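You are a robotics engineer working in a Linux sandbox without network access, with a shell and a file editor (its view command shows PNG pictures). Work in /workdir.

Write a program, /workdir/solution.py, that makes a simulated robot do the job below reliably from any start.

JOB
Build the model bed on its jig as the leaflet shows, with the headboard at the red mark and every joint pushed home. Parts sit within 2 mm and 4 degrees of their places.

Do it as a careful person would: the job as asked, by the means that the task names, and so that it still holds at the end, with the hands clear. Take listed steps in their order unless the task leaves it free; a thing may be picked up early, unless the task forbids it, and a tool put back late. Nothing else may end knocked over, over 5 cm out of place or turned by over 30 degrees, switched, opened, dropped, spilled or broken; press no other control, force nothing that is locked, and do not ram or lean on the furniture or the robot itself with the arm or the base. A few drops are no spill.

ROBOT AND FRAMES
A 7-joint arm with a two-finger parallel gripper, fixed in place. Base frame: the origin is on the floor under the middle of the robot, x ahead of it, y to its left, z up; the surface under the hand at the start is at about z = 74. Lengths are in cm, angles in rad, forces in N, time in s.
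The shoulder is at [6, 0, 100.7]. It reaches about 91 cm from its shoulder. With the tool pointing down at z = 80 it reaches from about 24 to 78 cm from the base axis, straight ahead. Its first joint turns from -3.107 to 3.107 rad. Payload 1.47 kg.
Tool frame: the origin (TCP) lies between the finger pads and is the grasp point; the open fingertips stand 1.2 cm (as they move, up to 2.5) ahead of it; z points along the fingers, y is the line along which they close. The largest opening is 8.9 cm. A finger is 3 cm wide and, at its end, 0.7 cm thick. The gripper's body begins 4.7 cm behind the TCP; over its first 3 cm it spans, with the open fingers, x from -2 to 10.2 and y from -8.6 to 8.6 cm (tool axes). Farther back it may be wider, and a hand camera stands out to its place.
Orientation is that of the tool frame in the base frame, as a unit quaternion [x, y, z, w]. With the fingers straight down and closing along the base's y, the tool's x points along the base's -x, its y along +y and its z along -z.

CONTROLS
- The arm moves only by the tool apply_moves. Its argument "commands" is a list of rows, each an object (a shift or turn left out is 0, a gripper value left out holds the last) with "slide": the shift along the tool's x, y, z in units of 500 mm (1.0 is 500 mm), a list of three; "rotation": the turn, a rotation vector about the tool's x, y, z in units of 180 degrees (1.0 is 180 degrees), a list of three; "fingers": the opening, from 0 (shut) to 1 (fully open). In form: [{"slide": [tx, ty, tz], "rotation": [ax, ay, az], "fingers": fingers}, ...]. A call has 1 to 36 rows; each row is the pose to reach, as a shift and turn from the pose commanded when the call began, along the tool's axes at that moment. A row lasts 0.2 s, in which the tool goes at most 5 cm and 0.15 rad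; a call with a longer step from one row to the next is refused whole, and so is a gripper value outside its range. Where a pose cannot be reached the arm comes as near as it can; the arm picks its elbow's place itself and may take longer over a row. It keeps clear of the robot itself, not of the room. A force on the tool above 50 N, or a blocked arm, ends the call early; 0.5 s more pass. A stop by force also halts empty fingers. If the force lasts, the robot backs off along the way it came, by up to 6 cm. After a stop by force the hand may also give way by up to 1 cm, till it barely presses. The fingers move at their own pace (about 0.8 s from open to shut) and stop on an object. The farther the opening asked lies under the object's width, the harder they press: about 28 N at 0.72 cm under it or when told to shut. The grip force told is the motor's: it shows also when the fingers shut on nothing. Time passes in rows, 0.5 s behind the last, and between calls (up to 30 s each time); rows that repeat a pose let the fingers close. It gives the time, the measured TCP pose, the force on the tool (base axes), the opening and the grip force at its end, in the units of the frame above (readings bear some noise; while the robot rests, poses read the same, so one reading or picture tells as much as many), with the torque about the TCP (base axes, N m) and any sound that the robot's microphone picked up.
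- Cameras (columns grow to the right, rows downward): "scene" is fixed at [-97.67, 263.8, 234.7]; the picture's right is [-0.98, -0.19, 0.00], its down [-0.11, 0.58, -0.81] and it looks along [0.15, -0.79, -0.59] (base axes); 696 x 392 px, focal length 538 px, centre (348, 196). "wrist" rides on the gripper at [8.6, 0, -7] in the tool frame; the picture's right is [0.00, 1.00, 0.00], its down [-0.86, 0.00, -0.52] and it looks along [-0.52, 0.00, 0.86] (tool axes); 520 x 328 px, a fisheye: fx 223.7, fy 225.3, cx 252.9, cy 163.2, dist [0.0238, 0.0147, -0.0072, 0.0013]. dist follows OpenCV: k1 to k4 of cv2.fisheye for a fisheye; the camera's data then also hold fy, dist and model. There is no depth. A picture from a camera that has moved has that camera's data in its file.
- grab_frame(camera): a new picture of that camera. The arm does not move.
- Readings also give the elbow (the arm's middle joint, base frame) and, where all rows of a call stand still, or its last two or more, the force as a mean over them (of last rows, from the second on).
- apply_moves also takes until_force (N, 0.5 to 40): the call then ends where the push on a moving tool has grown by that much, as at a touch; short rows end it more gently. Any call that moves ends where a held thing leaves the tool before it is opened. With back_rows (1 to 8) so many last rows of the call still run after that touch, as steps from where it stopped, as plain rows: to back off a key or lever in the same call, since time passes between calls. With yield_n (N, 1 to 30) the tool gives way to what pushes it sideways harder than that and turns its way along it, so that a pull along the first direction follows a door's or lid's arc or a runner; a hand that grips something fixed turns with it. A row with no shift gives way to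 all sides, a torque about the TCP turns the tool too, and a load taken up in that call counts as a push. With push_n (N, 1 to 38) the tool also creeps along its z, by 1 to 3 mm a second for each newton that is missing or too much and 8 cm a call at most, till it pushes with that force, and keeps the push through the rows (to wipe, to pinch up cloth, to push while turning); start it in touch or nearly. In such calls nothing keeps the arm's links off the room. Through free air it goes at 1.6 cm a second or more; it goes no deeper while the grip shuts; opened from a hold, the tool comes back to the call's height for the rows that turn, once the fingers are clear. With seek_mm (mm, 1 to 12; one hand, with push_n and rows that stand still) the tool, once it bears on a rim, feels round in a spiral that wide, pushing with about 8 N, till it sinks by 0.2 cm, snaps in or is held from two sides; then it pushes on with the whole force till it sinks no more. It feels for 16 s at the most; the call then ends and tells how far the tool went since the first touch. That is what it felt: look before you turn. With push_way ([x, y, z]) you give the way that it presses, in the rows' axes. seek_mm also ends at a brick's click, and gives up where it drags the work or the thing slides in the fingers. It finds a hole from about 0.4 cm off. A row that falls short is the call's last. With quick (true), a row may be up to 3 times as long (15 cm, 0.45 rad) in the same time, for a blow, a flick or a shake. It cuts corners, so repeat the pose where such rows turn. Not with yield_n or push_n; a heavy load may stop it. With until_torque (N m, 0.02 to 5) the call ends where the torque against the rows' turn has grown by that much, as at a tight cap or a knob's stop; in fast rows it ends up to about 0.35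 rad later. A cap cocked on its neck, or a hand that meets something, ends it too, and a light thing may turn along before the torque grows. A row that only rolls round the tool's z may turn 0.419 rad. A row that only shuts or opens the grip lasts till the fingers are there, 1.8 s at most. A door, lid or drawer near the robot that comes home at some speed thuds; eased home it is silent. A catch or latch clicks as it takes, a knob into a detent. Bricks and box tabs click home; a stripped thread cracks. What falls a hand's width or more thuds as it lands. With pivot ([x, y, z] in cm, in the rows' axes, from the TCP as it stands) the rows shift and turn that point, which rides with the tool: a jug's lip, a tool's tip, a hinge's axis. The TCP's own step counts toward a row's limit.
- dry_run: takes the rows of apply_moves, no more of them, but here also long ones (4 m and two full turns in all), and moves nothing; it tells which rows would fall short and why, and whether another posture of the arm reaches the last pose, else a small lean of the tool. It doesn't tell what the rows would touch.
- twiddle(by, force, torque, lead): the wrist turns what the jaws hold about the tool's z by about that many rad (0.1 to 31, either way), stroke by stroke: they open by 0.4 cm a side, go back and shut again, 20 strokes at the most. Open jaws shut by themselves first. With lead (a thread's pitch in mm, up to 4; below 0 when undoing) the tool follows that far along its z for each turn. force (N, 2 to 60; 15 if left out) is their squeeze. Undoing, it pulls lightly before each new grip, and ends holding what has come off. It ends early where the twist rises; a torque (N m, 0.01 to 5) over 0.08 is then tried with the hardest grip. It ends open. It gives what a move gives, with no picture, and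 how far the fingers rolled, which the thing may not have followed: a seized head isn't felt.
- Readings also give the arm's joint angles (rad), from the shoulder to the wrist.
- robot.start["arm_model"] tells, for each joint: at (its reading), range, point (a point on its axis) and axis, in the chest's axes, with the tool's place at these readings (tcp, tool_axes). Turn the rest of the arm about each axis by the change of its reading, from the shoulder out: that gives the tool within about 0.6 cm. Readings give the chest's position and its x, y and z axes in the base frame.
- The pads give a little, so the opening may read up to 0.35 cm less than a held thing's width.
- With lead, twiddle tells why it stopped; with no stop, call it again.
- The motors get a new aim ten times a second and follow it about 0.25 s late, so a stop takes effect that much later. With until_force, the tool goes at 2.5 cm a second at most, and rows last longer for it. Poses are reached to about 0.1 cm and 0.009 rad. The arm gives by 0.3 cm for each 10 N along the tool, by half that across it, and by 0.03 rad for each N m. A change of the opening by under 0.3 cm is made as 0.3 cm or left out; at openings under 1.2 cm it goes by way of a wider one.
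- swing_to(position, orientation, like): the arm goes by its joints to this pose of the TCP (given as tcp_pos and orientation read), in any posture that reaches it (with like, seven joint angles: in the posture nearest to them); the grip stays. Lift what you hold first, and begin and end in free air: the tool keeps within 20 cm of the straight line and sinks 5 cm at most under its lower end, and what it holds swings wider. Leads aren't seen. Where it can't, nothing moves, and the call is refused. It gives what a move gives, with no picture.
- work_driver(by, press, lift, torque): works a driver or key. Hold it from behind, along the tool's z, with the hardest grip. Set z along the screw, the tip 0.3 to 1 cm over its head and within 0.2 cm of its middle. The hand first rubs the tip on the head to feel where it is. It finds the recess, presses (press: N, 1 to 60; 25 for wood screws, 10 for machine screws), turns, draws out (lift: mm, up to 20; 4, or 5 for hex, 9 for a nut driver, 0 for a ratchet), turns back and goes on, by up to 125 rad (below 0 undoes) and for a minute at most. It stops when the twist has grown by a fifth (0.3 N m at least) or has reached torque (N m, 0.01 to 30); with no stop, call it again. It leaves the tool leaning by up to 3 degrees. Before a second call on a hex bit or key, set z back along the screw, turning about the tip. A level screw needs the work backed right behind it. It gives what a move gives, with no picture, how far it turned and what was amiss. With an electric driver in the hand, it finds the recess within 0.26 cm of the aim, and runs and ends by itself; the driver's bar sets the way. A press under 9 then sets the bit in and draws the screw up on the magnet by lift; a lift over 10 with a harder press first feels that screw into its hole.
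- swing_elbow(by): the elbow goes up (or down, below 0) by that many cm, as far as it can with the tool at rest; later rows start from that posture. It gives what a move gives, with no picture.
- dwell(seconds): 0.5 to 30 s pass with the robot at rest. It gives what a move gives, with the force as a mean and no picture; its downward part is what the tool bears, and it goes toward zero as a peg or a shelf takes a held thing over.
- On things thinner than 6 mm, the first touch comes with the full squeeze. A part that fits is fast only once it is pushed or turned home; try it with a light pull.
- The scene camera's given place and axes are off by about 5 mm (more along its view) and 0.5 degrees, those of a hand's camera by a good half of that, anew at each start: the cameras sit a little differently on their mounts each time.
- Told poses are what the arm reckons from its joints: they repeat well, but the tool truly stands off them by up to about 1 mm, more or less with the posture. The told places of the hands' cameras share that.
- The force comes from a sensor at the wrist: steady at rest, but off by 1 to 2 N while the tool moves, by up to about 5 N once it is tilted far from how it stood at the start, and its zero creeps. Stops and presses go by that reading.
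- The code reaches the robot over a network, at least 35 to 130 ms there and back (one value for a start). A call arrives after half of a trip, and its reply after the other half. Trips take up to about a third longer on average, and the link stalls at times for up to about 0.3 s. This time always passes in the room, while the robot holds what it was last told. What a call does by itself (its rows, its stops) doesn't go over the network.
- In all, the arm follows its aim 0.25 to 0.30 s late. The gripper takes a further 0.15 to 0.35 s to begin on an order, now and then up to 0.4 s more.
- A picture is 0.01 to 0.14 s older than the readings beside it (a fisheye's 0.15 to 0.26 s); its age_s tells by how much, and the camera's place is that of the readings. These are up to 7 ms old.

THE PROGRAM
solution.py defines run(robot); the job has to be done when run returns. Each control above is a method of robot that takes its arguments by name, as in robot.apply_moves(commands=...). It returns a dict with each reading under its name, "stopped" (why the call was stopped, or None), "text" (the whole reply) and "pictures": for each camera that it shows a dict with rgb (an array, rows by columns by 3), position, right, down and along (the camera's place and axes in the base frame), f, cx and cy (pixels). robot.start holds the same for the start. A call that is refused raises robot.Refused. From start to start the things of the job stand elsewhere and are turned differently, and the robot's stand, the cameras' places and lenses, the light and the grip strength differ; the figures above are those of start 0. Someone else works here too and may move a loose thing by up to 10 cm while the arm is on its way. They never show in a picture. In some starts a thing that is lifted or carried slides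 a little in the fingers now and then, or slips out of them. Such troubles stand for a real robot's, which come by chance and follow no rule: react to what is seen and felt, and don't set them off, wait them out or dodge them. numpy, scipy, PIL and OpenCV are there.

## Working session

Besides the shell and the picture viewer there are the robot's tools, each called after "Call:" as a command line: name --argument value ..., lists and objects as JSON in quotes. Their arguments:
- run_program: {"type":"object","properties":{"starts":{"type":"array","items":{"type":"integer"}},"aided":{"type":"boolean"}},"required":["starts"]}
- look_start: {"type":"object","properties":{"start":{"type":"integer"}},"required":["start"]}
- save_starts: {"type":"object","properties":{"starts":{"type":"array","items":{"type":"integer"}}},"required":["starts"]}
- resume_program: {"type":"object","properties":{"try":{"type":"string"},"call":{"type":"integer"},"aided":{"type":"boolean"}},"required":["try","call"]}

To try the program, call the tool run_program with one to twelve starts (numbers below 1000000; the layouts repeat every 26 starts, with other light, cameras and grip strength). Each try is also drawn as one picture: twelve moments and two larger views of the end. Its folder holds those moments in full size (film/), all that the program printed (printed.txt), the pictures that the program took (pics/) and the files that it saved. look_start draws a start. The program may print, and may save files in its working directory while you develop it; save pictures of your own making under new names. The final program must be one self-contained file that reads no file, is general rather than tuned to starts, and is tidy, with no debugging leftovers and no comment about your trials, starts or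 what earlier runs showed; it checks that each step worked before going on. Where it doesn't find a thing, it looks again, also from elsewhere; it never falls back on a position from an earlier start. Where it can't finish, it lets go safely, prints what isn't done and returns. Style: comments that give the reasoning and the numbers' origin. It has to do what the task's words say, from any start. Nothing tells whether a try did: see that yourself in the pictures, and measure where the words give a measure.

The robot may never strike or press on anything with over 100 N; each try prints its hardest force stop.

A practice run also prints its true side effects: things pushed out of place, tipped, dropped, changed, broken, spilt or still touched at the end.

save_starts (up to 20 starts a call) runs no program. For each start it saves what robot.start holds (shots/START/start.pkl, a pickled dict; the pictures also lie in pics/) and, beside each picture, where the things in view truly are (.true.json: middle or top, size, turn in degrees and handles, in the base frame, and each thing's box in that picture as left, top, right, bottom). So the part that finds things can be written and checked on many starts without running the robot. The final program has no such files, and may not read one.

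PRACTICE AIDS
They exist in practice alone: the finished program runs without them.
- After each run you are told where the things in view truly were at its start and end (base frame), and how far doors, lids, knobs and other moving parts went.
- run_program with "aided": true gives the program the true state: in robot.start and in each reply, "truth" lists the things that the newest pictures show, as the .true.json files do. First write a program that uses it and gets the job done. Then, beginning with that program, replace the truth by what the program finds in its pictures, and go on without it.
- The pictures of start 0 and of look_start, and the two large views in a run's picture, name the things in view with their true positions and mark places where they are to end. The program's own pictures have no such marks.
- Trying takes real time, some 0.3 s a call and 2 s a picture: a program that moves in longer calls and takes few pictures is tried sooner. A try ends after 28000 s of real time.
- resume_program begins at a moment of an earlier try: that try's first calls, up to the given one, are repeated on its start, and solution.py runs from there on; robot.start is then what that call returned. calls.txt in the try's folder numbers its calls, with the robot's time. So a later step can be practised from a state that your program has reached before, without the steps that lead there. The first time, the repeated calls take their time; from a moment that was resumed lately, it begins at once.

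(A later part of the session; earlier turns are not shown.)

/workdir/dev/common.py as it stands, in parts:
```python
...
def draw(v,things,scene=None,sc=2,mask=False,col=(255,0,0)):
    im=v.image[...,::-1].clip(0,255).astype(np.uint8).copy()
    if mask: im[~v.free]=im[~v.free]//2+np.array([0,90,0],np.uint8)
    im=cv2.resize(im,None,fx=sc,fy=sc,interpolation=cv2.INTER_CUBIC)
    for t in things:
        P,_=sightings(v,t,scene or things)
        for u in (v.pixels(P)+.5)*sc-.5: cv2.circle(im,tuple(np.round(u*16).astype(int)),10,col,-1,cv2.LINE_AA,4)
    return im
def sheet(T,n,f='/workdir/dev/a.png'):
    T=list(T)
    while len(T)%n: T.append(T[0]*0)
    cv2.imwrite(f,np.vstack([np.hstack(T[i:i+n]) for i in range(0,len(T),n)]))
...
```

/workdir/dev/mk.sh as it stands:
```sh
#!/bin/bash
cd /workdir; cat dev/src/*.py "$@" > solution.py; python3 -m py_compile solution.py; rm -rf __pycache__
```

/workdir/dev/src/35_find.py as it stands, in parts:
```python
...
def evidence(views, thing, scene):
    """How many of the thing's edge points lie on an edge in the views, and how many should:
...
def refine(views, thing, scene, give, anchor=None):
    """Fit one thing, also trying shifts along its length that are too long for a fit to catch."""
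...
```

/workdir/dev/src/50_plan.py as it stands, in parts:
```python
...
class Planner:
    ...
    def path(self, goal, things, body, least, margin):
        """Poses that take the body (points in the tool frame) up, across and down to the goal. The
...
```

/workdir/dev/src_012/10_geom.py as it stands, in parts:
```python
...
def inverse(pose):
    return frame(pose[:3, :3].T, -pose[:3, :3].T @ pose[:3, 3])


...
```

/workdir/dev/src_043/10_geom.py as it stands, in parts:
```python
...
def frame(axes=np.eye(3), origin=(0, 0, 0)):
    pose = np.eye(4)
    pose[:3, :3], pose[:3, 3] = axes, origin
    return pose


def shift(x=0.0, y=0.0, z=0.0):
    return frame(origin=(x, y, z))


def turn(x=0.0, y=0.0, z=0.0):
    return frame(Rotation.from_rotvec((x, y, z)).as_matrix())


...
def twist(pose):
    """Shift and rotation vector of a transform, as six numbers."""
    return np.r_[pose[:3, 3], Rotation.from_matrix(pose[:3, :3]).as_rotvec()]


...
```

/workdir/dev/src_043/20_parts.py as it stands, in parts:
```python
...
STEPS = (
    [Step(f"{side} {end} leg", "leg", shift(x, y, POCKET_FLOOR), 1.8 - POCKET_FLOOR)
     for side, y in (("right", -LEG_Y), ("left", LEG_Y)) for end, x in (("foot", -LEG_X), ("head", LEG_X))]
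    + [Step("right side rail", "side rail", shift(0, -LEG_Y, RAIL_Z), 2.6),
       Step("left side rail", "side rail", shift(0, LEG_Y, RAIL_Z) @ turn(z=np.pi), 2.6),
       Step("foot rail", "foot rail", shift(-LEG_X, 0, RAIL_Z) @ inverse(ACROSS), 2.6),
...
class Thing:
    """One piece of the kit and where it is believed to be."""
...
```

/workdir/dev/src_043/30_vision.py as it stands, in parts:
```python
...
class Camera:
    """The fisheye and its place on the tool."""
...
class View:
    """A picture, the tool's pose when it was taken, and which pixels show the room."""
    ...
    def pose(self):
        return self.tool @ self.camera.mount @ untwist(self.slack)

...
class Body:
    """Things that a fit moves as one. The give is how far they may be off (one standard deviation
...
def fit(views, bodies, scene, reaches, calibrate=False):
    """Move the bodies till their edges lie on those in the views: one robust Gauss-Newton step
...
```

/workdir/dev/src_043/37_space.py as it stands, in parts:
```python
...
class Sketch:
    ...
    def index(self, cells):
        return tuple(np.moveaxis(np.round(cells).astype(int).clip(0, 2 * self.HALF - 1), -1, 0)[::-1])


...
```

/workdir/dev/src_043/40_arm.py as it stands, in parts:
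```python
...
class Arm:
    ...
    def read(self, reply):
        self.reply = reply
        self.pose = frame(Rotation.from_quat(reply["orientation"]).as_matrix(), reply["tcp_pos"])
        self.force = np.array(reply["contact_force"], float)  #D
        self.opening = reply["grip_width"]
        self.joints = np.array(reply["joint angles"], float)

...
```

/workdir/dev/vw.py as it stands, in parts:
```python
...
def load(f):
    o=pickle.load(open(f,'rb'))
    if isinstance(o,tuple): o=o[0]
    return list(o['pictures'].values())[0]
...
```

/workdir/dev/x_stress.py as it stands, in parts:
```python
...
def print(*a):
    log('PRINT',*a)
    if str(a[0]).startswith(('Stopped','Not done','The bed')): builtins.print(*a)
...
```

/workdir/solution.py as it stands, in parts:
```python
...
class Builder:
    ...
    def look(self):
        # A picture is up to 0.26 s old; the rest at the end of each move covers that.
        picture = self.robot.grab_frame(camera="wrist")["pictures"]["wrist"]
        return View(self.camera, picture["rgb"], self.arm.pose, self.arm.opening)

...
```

View /workdir/dev/a.png

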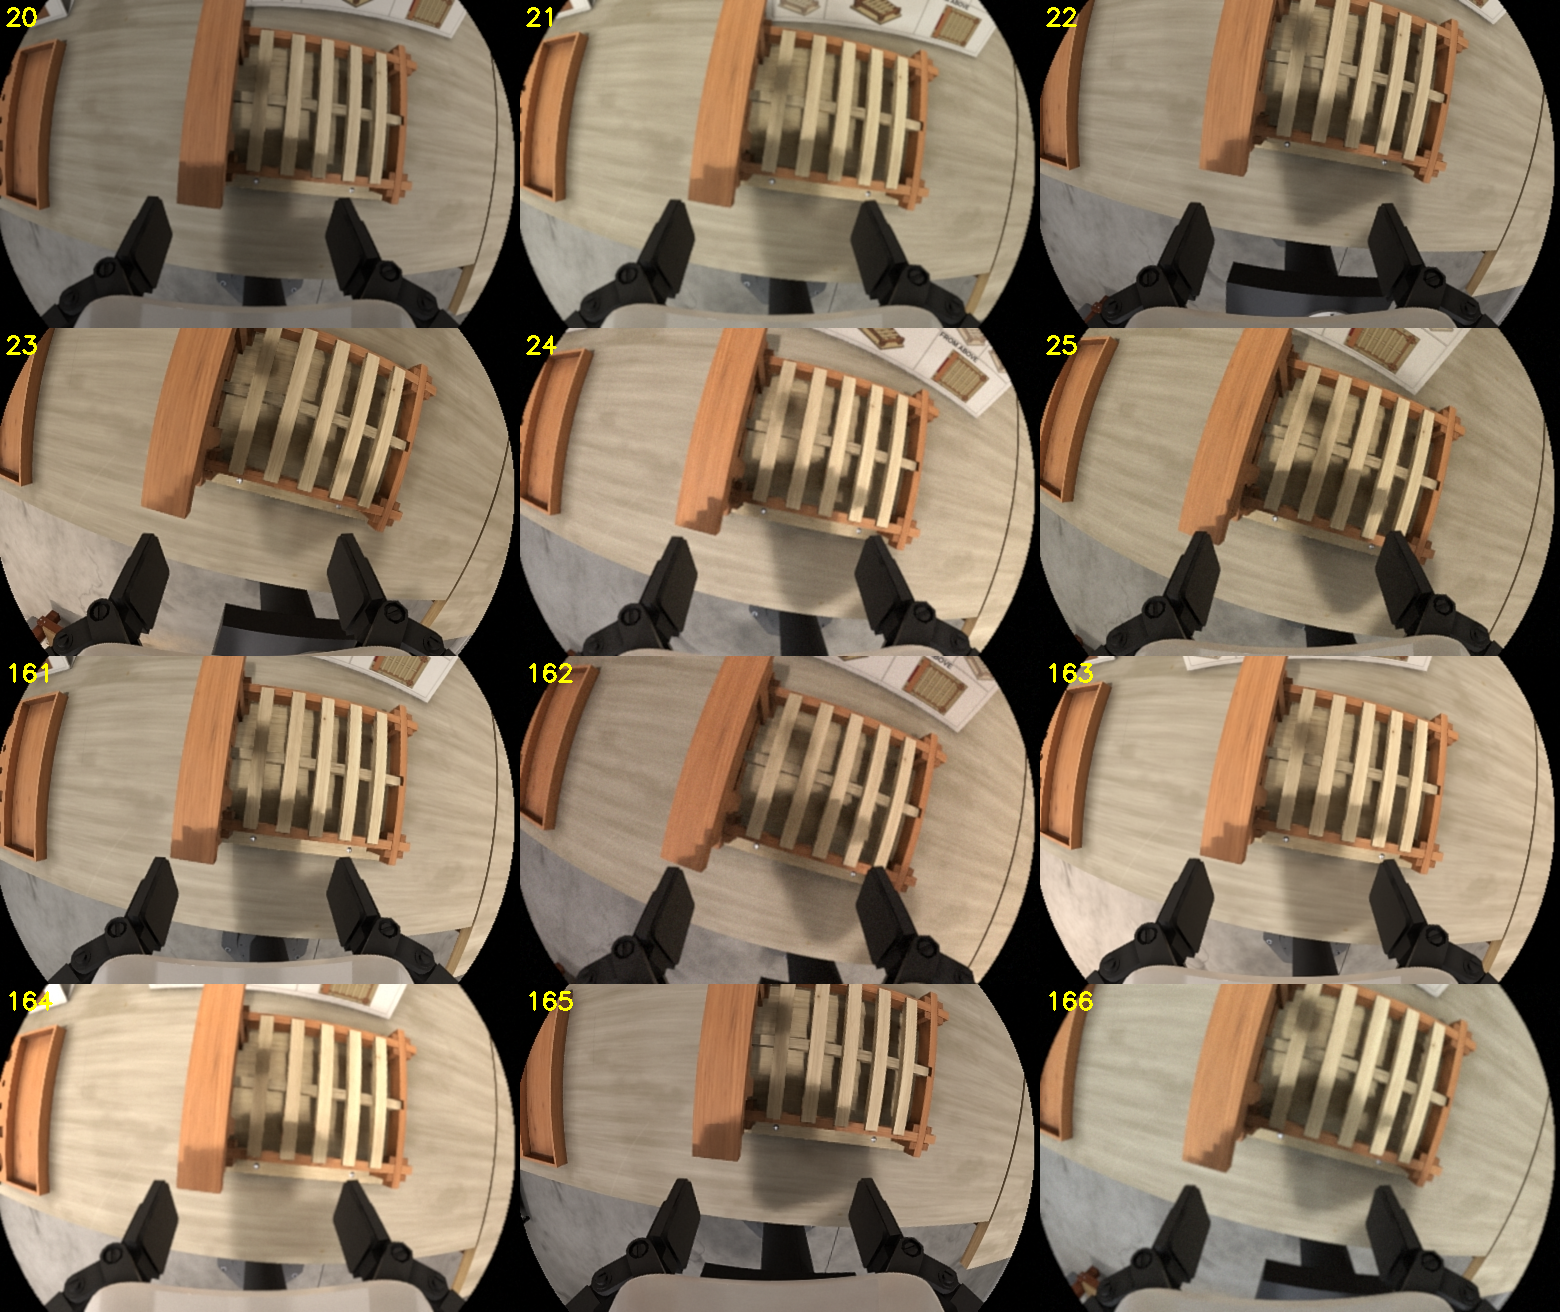

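```bash
cd /workdir && cat > dev/t_final.py <<'E'
# measure the headboard parts in the last wrist pictures of each try: t_final.py RUN
exec(open('/workdir/dev/common.py').read())
J={20:(63.85,2.5),21:(63.8,7.5),22:(53.85,7.5),23:(53.85,17.5),24:(63.85,17.6),25:(53.85,22.55),161:(68.85,7.5),162:(53.8,22.5),163:(63.85,12.5),164:(63.85,2.5),165:(58.85,2.5),166:(53.85,17.6)}
nom=frame(Rotation.from_matrix(np.array([[0,1,0],[-.857,0,-.515],[-.515,0,.857]]).T).as_matrix(),(8.6,0,-7))
for s,(x,y) in J.items():
    d=f'/workdir/runs/{sys.argv[1]}_start{s}'
    F=sorted(glob.glob(d+'/pics/*_wrist.png'),key=lambda f:int(os.path.basename(f).split('_')[0]))[-5:]
    views=[];cam=None
    for f in F:
        p=json.load(open(f[:-3]+'json'))
        tool=frame(Rotation.from_matrix(np.array([p['right'],p['down'],p['along']]).T).as_matrix(),p['position'])@inverse(nom)
        cam=cam or Camera(p,tool)
        views.append(View(cam,cv2.imread(f)[...,::-1],tool,8.88))
    jig=Thing('jig',shift(x,y,74)@turn(z=np.pi/2))
    T=[Thing(st.kind,jig.pose@st.seat) for st in STEPS]; scene=[jig]+T
    fit(views,[Body([jig]+T[:16],(.5,.5,.5,.004,.004,.01))],scene,(10,8,6,5,4,3,3,2,2,2),calibrate=True)
    for st,t in zip(STEPS,T): t.pose=jig.pose@st.seat
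    out=[]
    for st,t in list(zip(STEPS,T))[16:]:
        seat=t.pose; c=t.centre
        refine(views,t,scene,(.3,.3,.3,.03,.03,.03))
        f,e=evidence(views,t,scene)
        off=(t.centre-c)*10; ang=np.degrees(np.linalg.norm(twist(inverse(seat)@t.pose)[3:]))
        out.append(f'{st.name} ({off[0]:+.1f},{off[1]:+.1f},{off[2]:+.1f})mm {ang:.1f}deg {f.sum()/e.sum():.2f}')
    print(s,' | '.join(out),flush=True)
E
python3 dev/t_final.py 043
```

```text
20 plank 1 (+0.3,+0.6,-0.5)mm 0.3deg 0.78 | plank 2 (+0.1,+0.0,+0.0)mm 0.5deg 0.87 | plank 3 (+0.1,-0.5,+0.7)mm 0.5deg 0.91 | cap (-0.6,+0.2,-0.3)mm 0.5deg 0.78
21 plank 1 (+0.6,+0.5,+0.3)mm 0.4deg 0.74 | plank 2 (+0.5,+0.0,+0.4)mm 0.5deg 0.89 | plank 3 (+0.3,-0.4,+0.9)mm 0.9deg 0.91 | cap (-0.2,-0.0,+0.1)mm 0.5deg 0.78
22 plank 1 (+0.7,+0.4,+0.1)mm 0.7deg 0.81 | plank 2 (+0.4,+0.2,+0.2)mm 0.9deg 0.89 | plank 3 (+0.6,+0.5,+0.2)mm 0.3deg 0.94 | cap (+0.3,+0.0,-0.1)mm 0.4deg 0.84
23 plank 1 (+0.4,+0.3,+0.2)mm 1.1deg 0.86 | plank 2 (+0.3,+0.4,-0.1)mm 1.1deg 0.89 | plank 3 (-0.0,-0.4,+0.9)mm 0.5deg 0.94 | cap (-0.7,+0.1,-0.2)mm 0.8deg 0.85
24 plank 1 (+0.5,+0.7,-0.1)mm 0.3deg 0.76 | plank 2 (+0.4,+0.6,-0.1)mm 0.3deg 0.86 | plank 3 (+0.1,+0.4,+0.3)mm 0.3deg 0.91 | cap (-0.2,+0.2,+0.1)mm 0.4deg 0.75
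25 plank 1 (+0.5,+0.3,+0.4)mm 0.8deg 0.83 | plank 2 (+0.2,+0.4,+0.1)mm 0.3deg 0.89 | plank 3 (+0.3,-0.4,+0.9)mm 0.4deg 0.93 | cap (-0.5,+0.3,+0.0)mm 0.5deg 0.82
161 plank 1 (+0.7,+0.5,-1.2)mm 0.8deg 0.65 | plank 2 (+0.4,+0.6,-1.3)mm 1.4deg 0.62 | plank 3 (+0.7,+0.0,+0.1)mm 0.2deg 0.67 | cap (-0.1,+0.6,-1.6)mm 0.9deg 0.83
162 plank 1 (+0.7,+0.6,+0.2)mm 0.3deg 0.79 | plank 2 (+0.4,+0.8,-0.1)mm 0.5deg 0.87 | plank 3 (+0.4,+0.2,+0.6)mm 0.3deg 0.92 | cap (+0.2,+0.1,+0.1)mm 0.6deg 0.76
163 plank 1 (+0.5,+0.6,+0.3)mm 0.3deg 0.79 | plank 2 (+0.2,+0.4,+0.1)mm 0.5deg 0.88 | plank 3 (+0.0,-0.2,+0.9)mm 0.6deg 0.94 | cap (-0.7,-0.0,-0.2)mm 1.0deg 0.84
164 plank 1 (+0.6,+0.4,-0.1)mm 0.8deg 0.82 | plank 2 (+0.5,-0.0,+0.1)mm 0.9deg 0.84 | plank 3 (+0.3,+0.5,+0.1)mm 0.4deg 0.89 | cap (-0.2,+0.4,-0.1)mm 0.2deg 0.76
165 plank 1 (-0.1,+2.0,-6.5)mm 1.1deg 0.68 | plank 2 (-0.1,+3.3,-7.3)mm 2.5deg 0.68 | plank 3 (-0.0,+2.7,-6.1)mm 1.3deg 0.70 | cap (-0.1,+1.5,-3.5)mm 0.4deg 0.72
166 plank 1 (+0.3,+0.0,+0.3)mm 0.6deg 0.80 | plank 2 (+0.1,+0.1,+0.0)mm 0.2deg 0.88 | plank 3 (+0.0,-0.2,+0.3)mm 0.2deg 0.89 | cap (-0.6,-0.3,+0.3)mm 0.3deg 0.76
```

View /workdir/runs/043_start21/film.png

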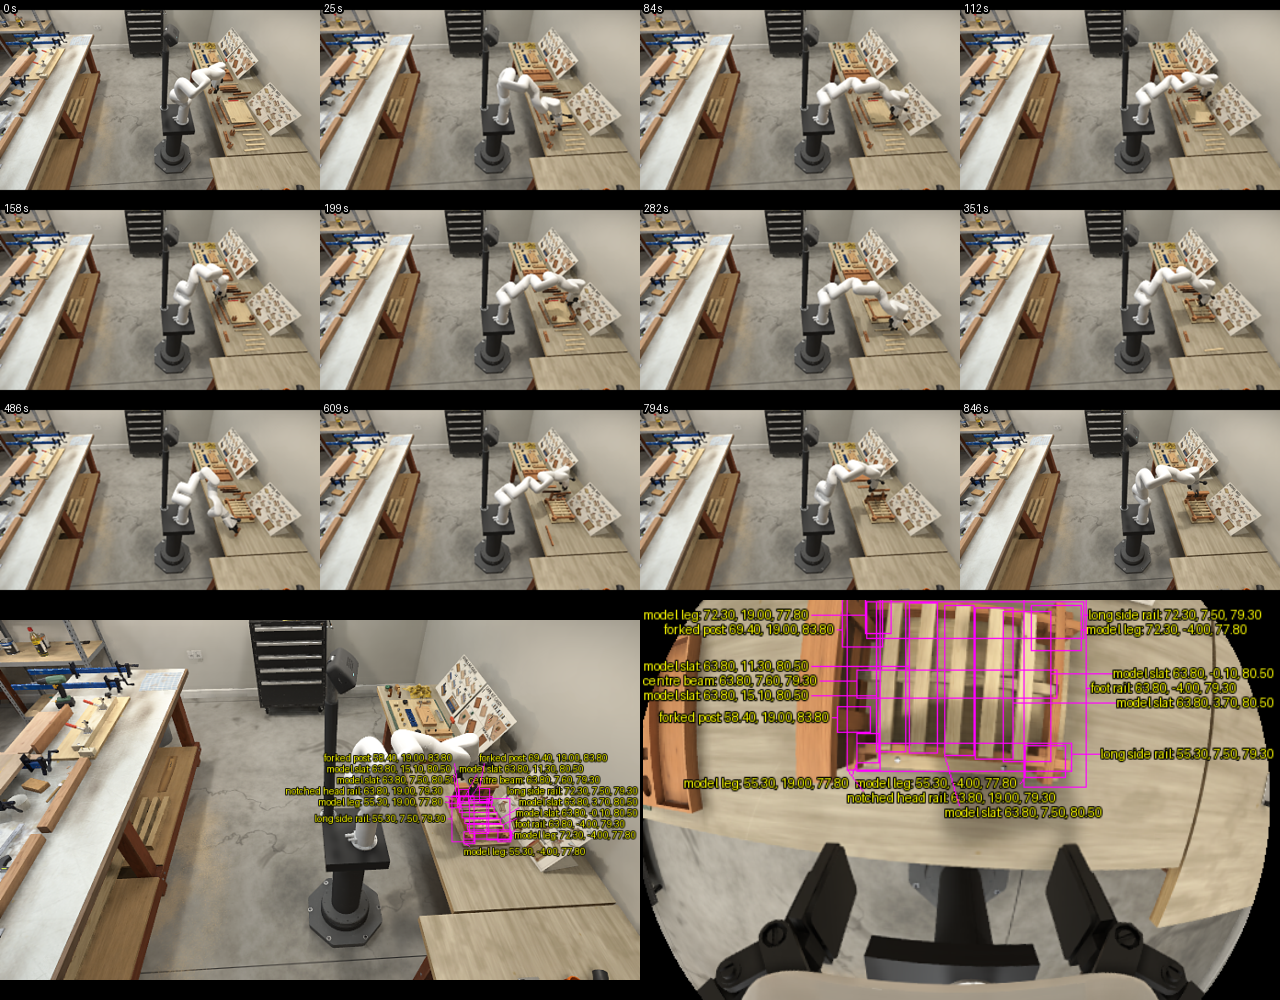

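```bash
cd /workdir && python3 - <<'E'
s=open('dev/t_final.py').read()
old=s[s.index("    fit(views,[Body([jig]+T[:16]"):s.index("    out=[]")]
new='''    def share():
        E=[evidence(views,t,scene) for t in T[:16]]; return sum(f.sum() for f,e in E)/sum(e.sum() for f,e in E)
    sh=[]
    for rep in range(5):    # only the 16 parts whose true places are listed take part in the calibration
        fit(views,[Body([jig]+T[:16],(.5,.5,.5,.004,.004,.01))],scene,(10,8,6,5,4,3,3,2,2,2),calibrate=True)
        for st,t in zip(STEPS,T): t.pose=jig.pose@st.seat
        sh.append(round(float(share()),2))
        if rep and abs(sh[-1]-sh[-2])<.005 and sh[-1]>.7: break
    print('  frame match',sh,'jig',jig.pose[:3,3],'mount',twist(inverse(cam.told)@cam.mount)[:3])
    if s in (161,165): sheet([draw(views[k],T,scene) for k in (0,3)],2,f'/workdir/dev/f{s}.png')
'''
open('dev/t_final.py','w').write(s.replace(old,new).replace("for s,(x,y) in J.items():","for s,(x,y) in J.items():\n    if sys.argv[2:] and str(s) not in sys.argv[2:]: continue"))
E
python3 dev/t_final.py 043 161 165 166
```

```text
  frame match [0.61, 0.77, 0.76, 0.76] jig [68.605  7.407 73.253] mount [ 0.003  0.087 -0.   ]
161 plank 1 (+0.7,+0.4,+0.3)mm 0.5deg 0.80 | plank 2 (+0.4,+0.3,+0.2)mm 0.5deg 0.86 | plank 3 (+0.7,+0.6,+0.1)mm 0.5deg 0.94 | cap (-0.1,-0.1,+0.1)mm 0.3deg 0.87
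  frame match [0.61, 0.67, 0.68, 0.78, 0.78] jig [59.018  2.482 73.753] mount [-0.072  0.067 -0.515]
165 plank 1 (+0.5,+0.7,-0.1)mm 0.7deg 0.81 | plank 2 (+0.3,+0.5,+0.0)mm 1.1deg 0.82 | plank 3 (+0.5,+0.1,+0.7)mm 0.1deg 0.93 | cap (+0.1,+0.3,+0.2)mm 0.3deg 0.83
  frame match [0.72, 0.72] jig [53.839 17.968 73.883] mount [-0.023 -0.047  0.023]
166 plank 1 (+0.3,+0.0,+0.3)mm 0.6deg 0.80 | plank 2 (+0.1,+0.1,+0.1)mm 0.2deg 0.88 | plank 3 (+0.0,-0.3,+0.3)mm 0.2deg 0.88 | cap (-0.6,-0.3,+0.3)mm 0.3deg 0.76
```

```bash
cd /workdir; sync; cat > /tmp/strip.py <<'E'
exec(open('/workdir/dev/common.py').read())
s,a,b,st=map(int,sys.argv[1:5])
d=f'/workdir/runs/043_start{s}'
F=sorted(glob.glob(d+'/pics/*_wrist.png'),key=lambda f:int(os.path.basename(f).split('_')[0]))
I=[]
for k in range(len(F))[a:b:st]:
    im=cv2.resize(cv2.imread(F[k]),None,fx=.62,fy=.62,interpolation=cv2.INTER_AREA); cv2.putText(im,f'{k}',(3,18),0,.6,(0,255,255),2); I.append(im)
print(len(F),len(I)); sheet(I,5,f'/workdir/dev/s{s}.png')
E
python3 /tmp/strip.py 21 -55 -20 1; python3 /tmp/strip.py 161 70 140 2; cat runs/043_start161/printed.txt
```

```text
143 35
159 35
slat 5: the fingers have no room
slat 5: the fingers have no room
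slat 5: the slat cannot be gripped
slat 5: the slat cannot be gripped
slat 5: the slat cannot be gripped
slat 5: the slat cannot be gripped
The bed is built.
```

View /workdir/dev/s21.png

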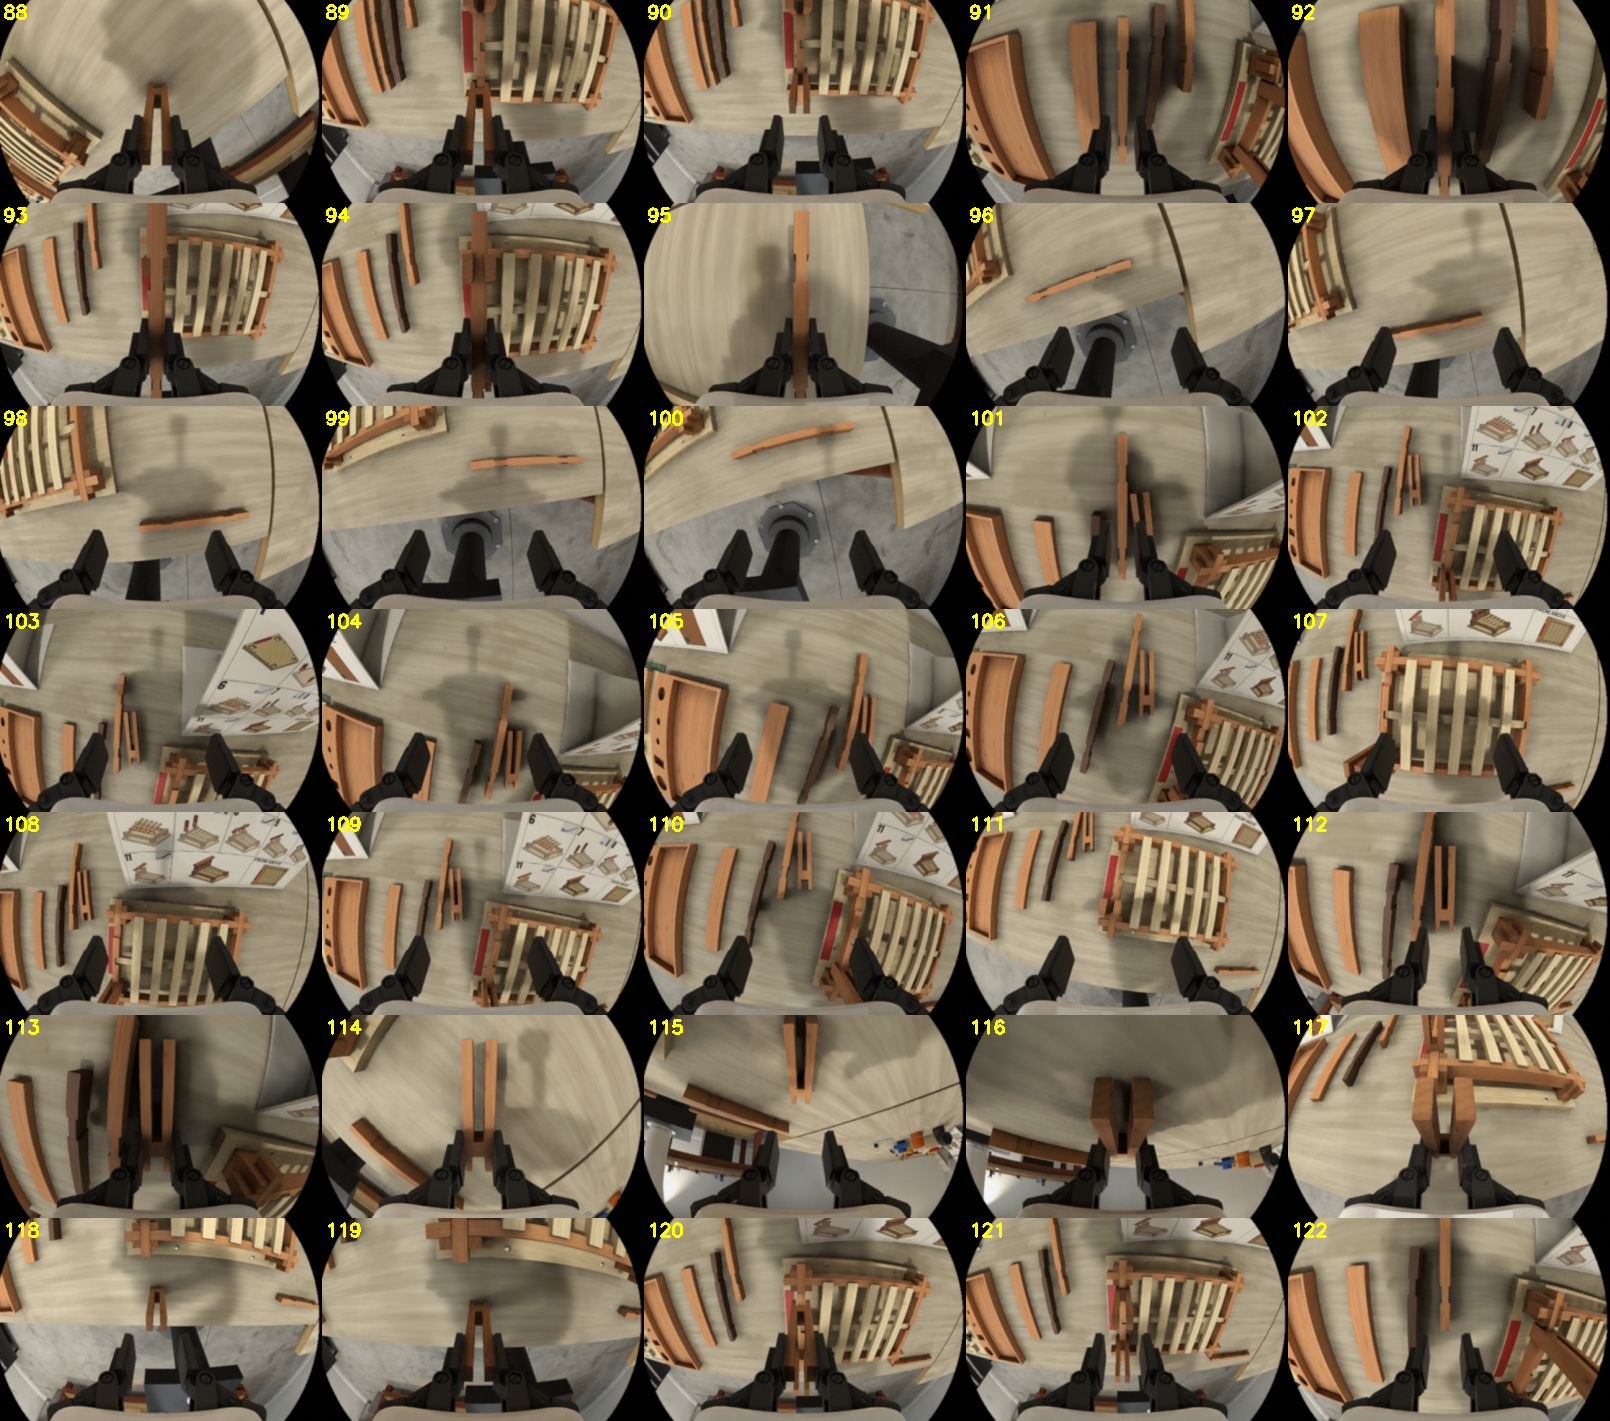

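View /workdir/dev/s161.png

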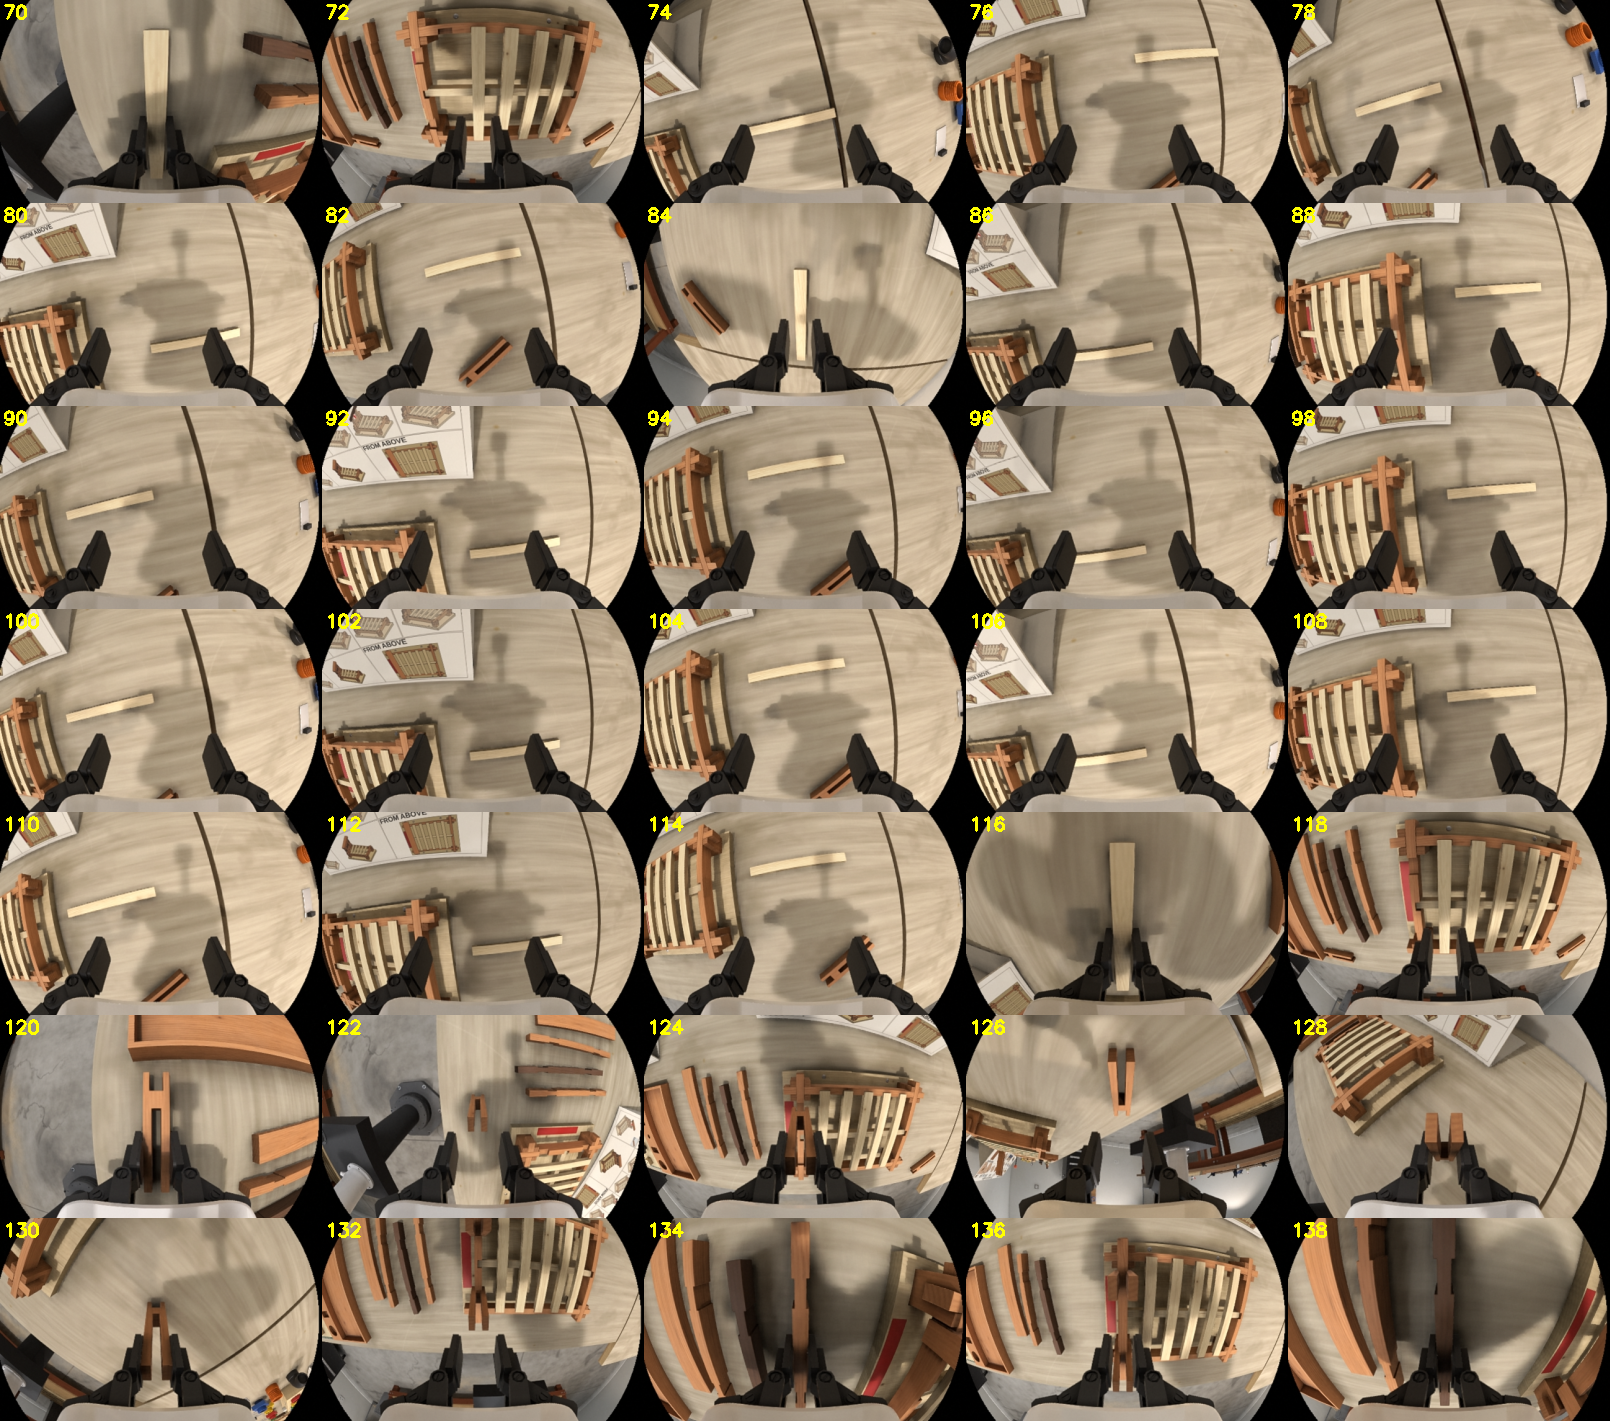

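```bash
cd /workdir; sync; python3 - <<'E'
exec(open('/workdir/dev/common.py').read())
d='/workdir/runs/043_start21'
F=sorted(glob.glob(d+'/pics/*_wrist.png'),key=lambda f:int(os.path.basename(f).split('_')[0]))
I=[]
for k in (93,94,96,97,101,111):
    im=cv2.resize(cv2.imread(F[k]),None,fx=1.5,fy=1.5,interpolation=cv2.INTER_CUBIC); cv2.putText(im,f'{k} {os.path.basename(F[k])}',(3,18),0,.6,(0,255,255),2); I.append(im)
    print(k,json.load(open(F[k][:-3]+'json'))['position'])
sheet(I,2)
L=open(d+'/calls.txt').read().split('\n'); G=[i for i,l in enumerate(L) if 'grab_frame' in l]
print('\n'.join(L[G[91]-1:G[95]+1]))
E
```

```text
93 [70.9, 18.97, 102.48]
94 [72.55, 18.96, 99.19]
96 [44.8, -29.27, 97.97]
97 [54.84, -26.29, 97.86]
101 [83.16, 32.48, 93.11]
111 [58.64, 17.65, 104.97]
311 533.1 s apply_moves
312 533.1 s grab_frame
313 536.6 s apply_moves
314 536.7 s grab_frame
315 538.1 s apply_moves
316 539.1 s apply_moves
317 540.1 s apply_moves
318 542.3 s apply_moves
319 546.5 s apply_moves
320 547.8 s apply_moves
321 564.4 s apply_moves
322 565.8 s apply_moves
323 570.0 s apply_moves
324 572.0 s apply_moves
325 573.2 s apply_moves
326 573.2 s grab_frame
327 579.6 s apply_moves
328 579.6 s grab_frame
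329 581.3 s apply_moves
330 582.3 s apply_moves
331 583.5 s apply_moves
332 585.1 s apply_moves
333 589.8 s apply_moves
334 589.9 s grab_frame
```

View /workdir/dev/a.png

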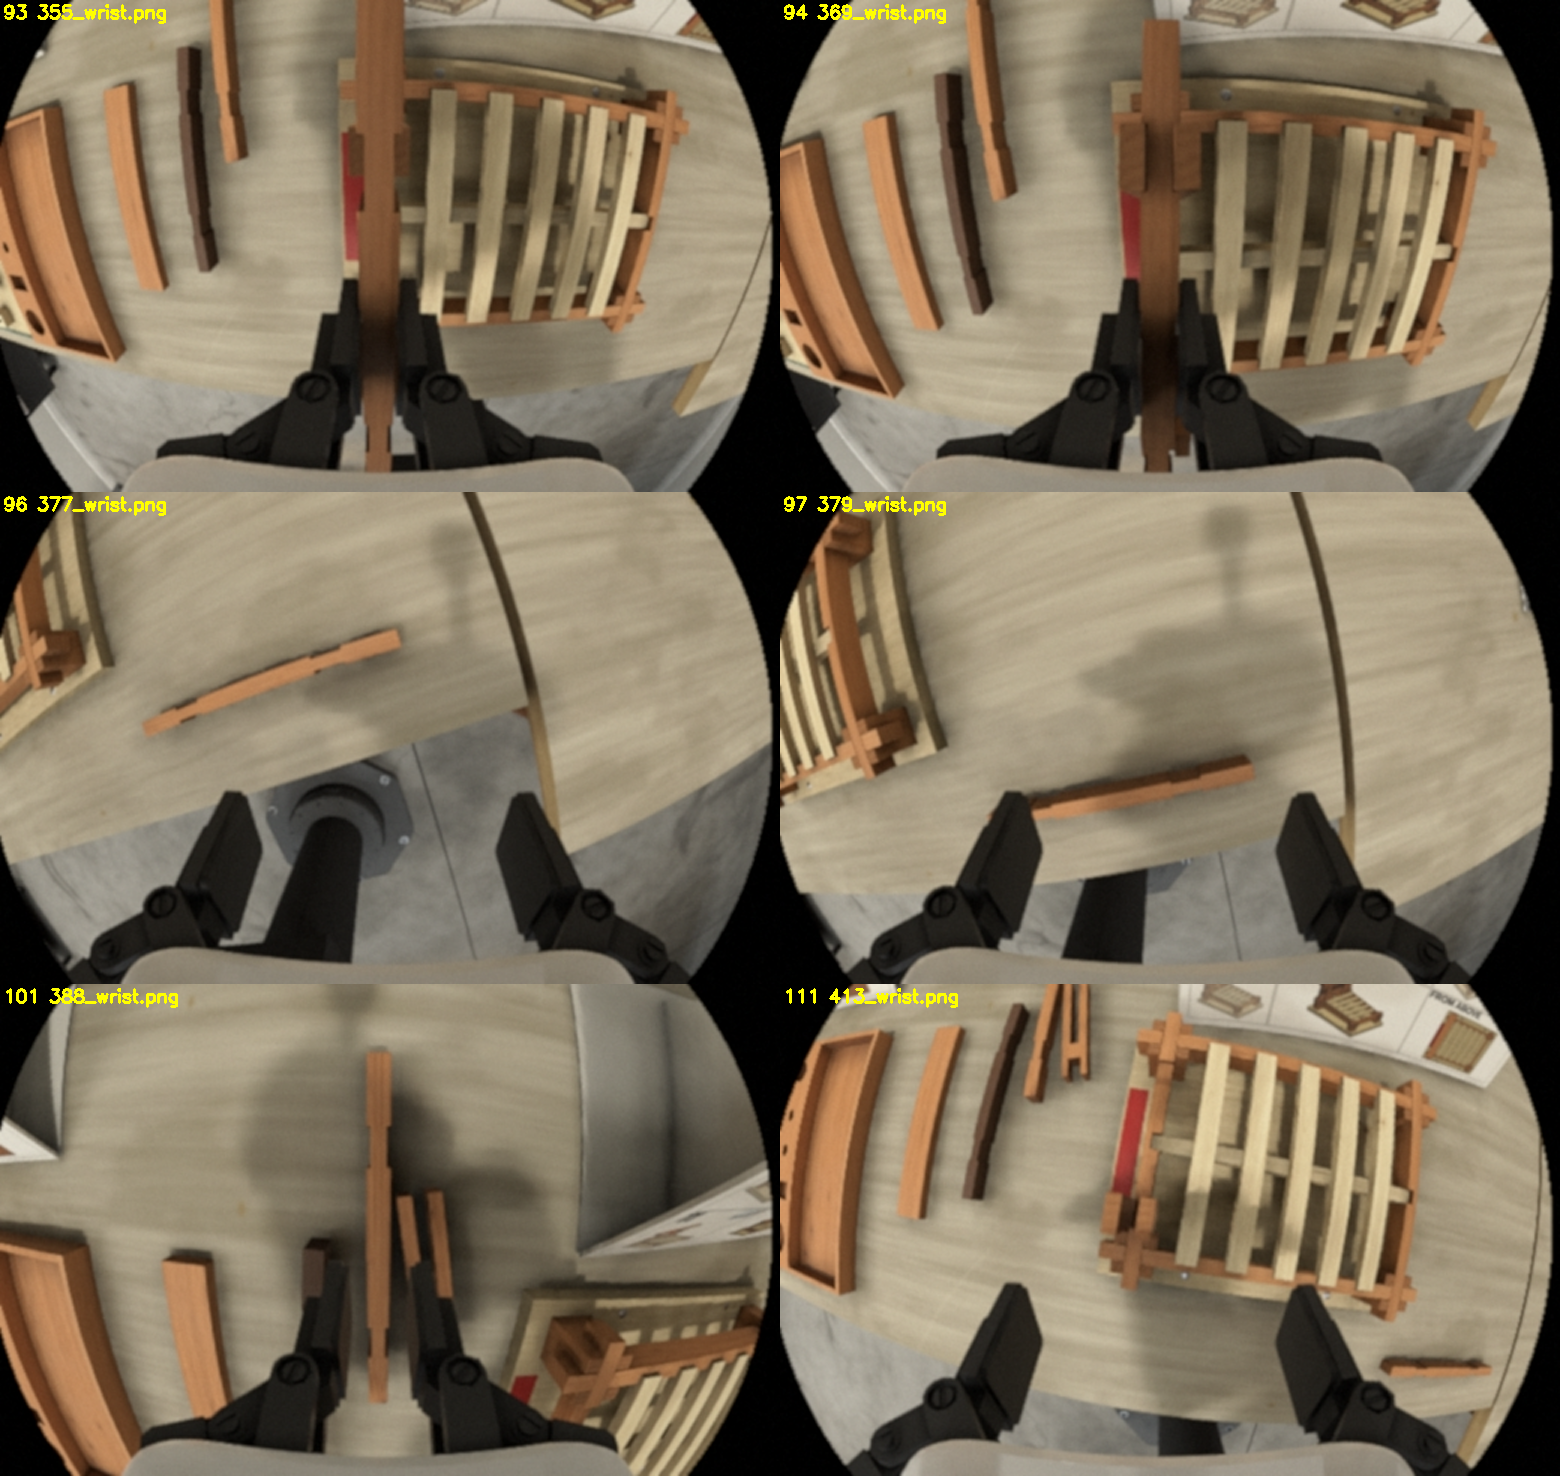

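```bash
cd /workdir && dev/mk.sh dev/dbg.py; sync; cat dev/ck.py | head -40
```

```text
exec(open('/workdir/dev/common.py').read())
class FakeArm(Arm):
    def __init__(s,c):
        s.kinematics=Kinematics.__new__(Kinematics); s.kinematics.__dict__.update(c['kin']); s.read(c['reply']); s.aim=c['aim']
def load_ck(run,n):
    d=glob.glob('/workdir/runs/'+run)[0]
    c=pickle.load(open(f'{d}/c{n:04d}.pkl','rb'))
    b=Builder.__new__(Builder); T=lambda t:None if t is None else Thing(*t)
    b.jig=T(c['jig']); b.loose=[T(t) for t in c['loose']]; b.built={STEPS[i]:T(t) for i,t in enumerate(c['built'].values())} if any(',' in k for k in c['built']) else {next(q for q in STEPS if q.name==k):T(t) for k,t in c['built'].items()}; b.held=T(c['held']); b.hold=c['hold']
    b.width=c.get('width'); b.lost_at=c.get('lost_at')
    b.arm=FakeArm(c); b.camera=Camera.__new__(Camera); b.camera.__dict__.update(c['cam']); b.surveyed=c['surveyed']
    b.room=Room.__new__(Room); b.room.__dict__.update(dict(np.load(d+'/room.npz'))); b.planner=Planner(b.arm,b.room,b.jig)
    ys,xs=np.nonzero(b.room.used); b.room.front=b.room.low[0]+.1*xs.min()
    if int(run[:3])<28: b.room.used[max(0,ys.min()-15):ys.max()+15,xs.min()-15:xs.max()+15]=True
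    return b
def changes(run,lim=0.5):
    d=glob.glob('/workdir/runs/'+run)[0]; prev=None
    for f in sorted(glob.glob(d+'/c0*.pkl')):
        c=pickle.load(open(f,'rb')); L=[Thing(*t) for t in c['loose']]
        if prev is not None:
            for t in L:
                same=[p for p in prev if p.kind==t.kind]
                if not same: print(f[-8:],'new',t.kind,t.centre); continue
                p=min(same,key=lambda p:np.linalg.norm(p.centre-t.centre))
                if np.linalg.norm(p.centre-t.centre)>lim:
                    gone=[q.centre for q in same if min(np.linalg.norm(q.centre-u.centre) for u in L if u.kind==t.kind)>lim]
                    print(f[-8:],t.kind,gone,'->',t.centre,twist(t.pose)[3:])
        prev=L
```

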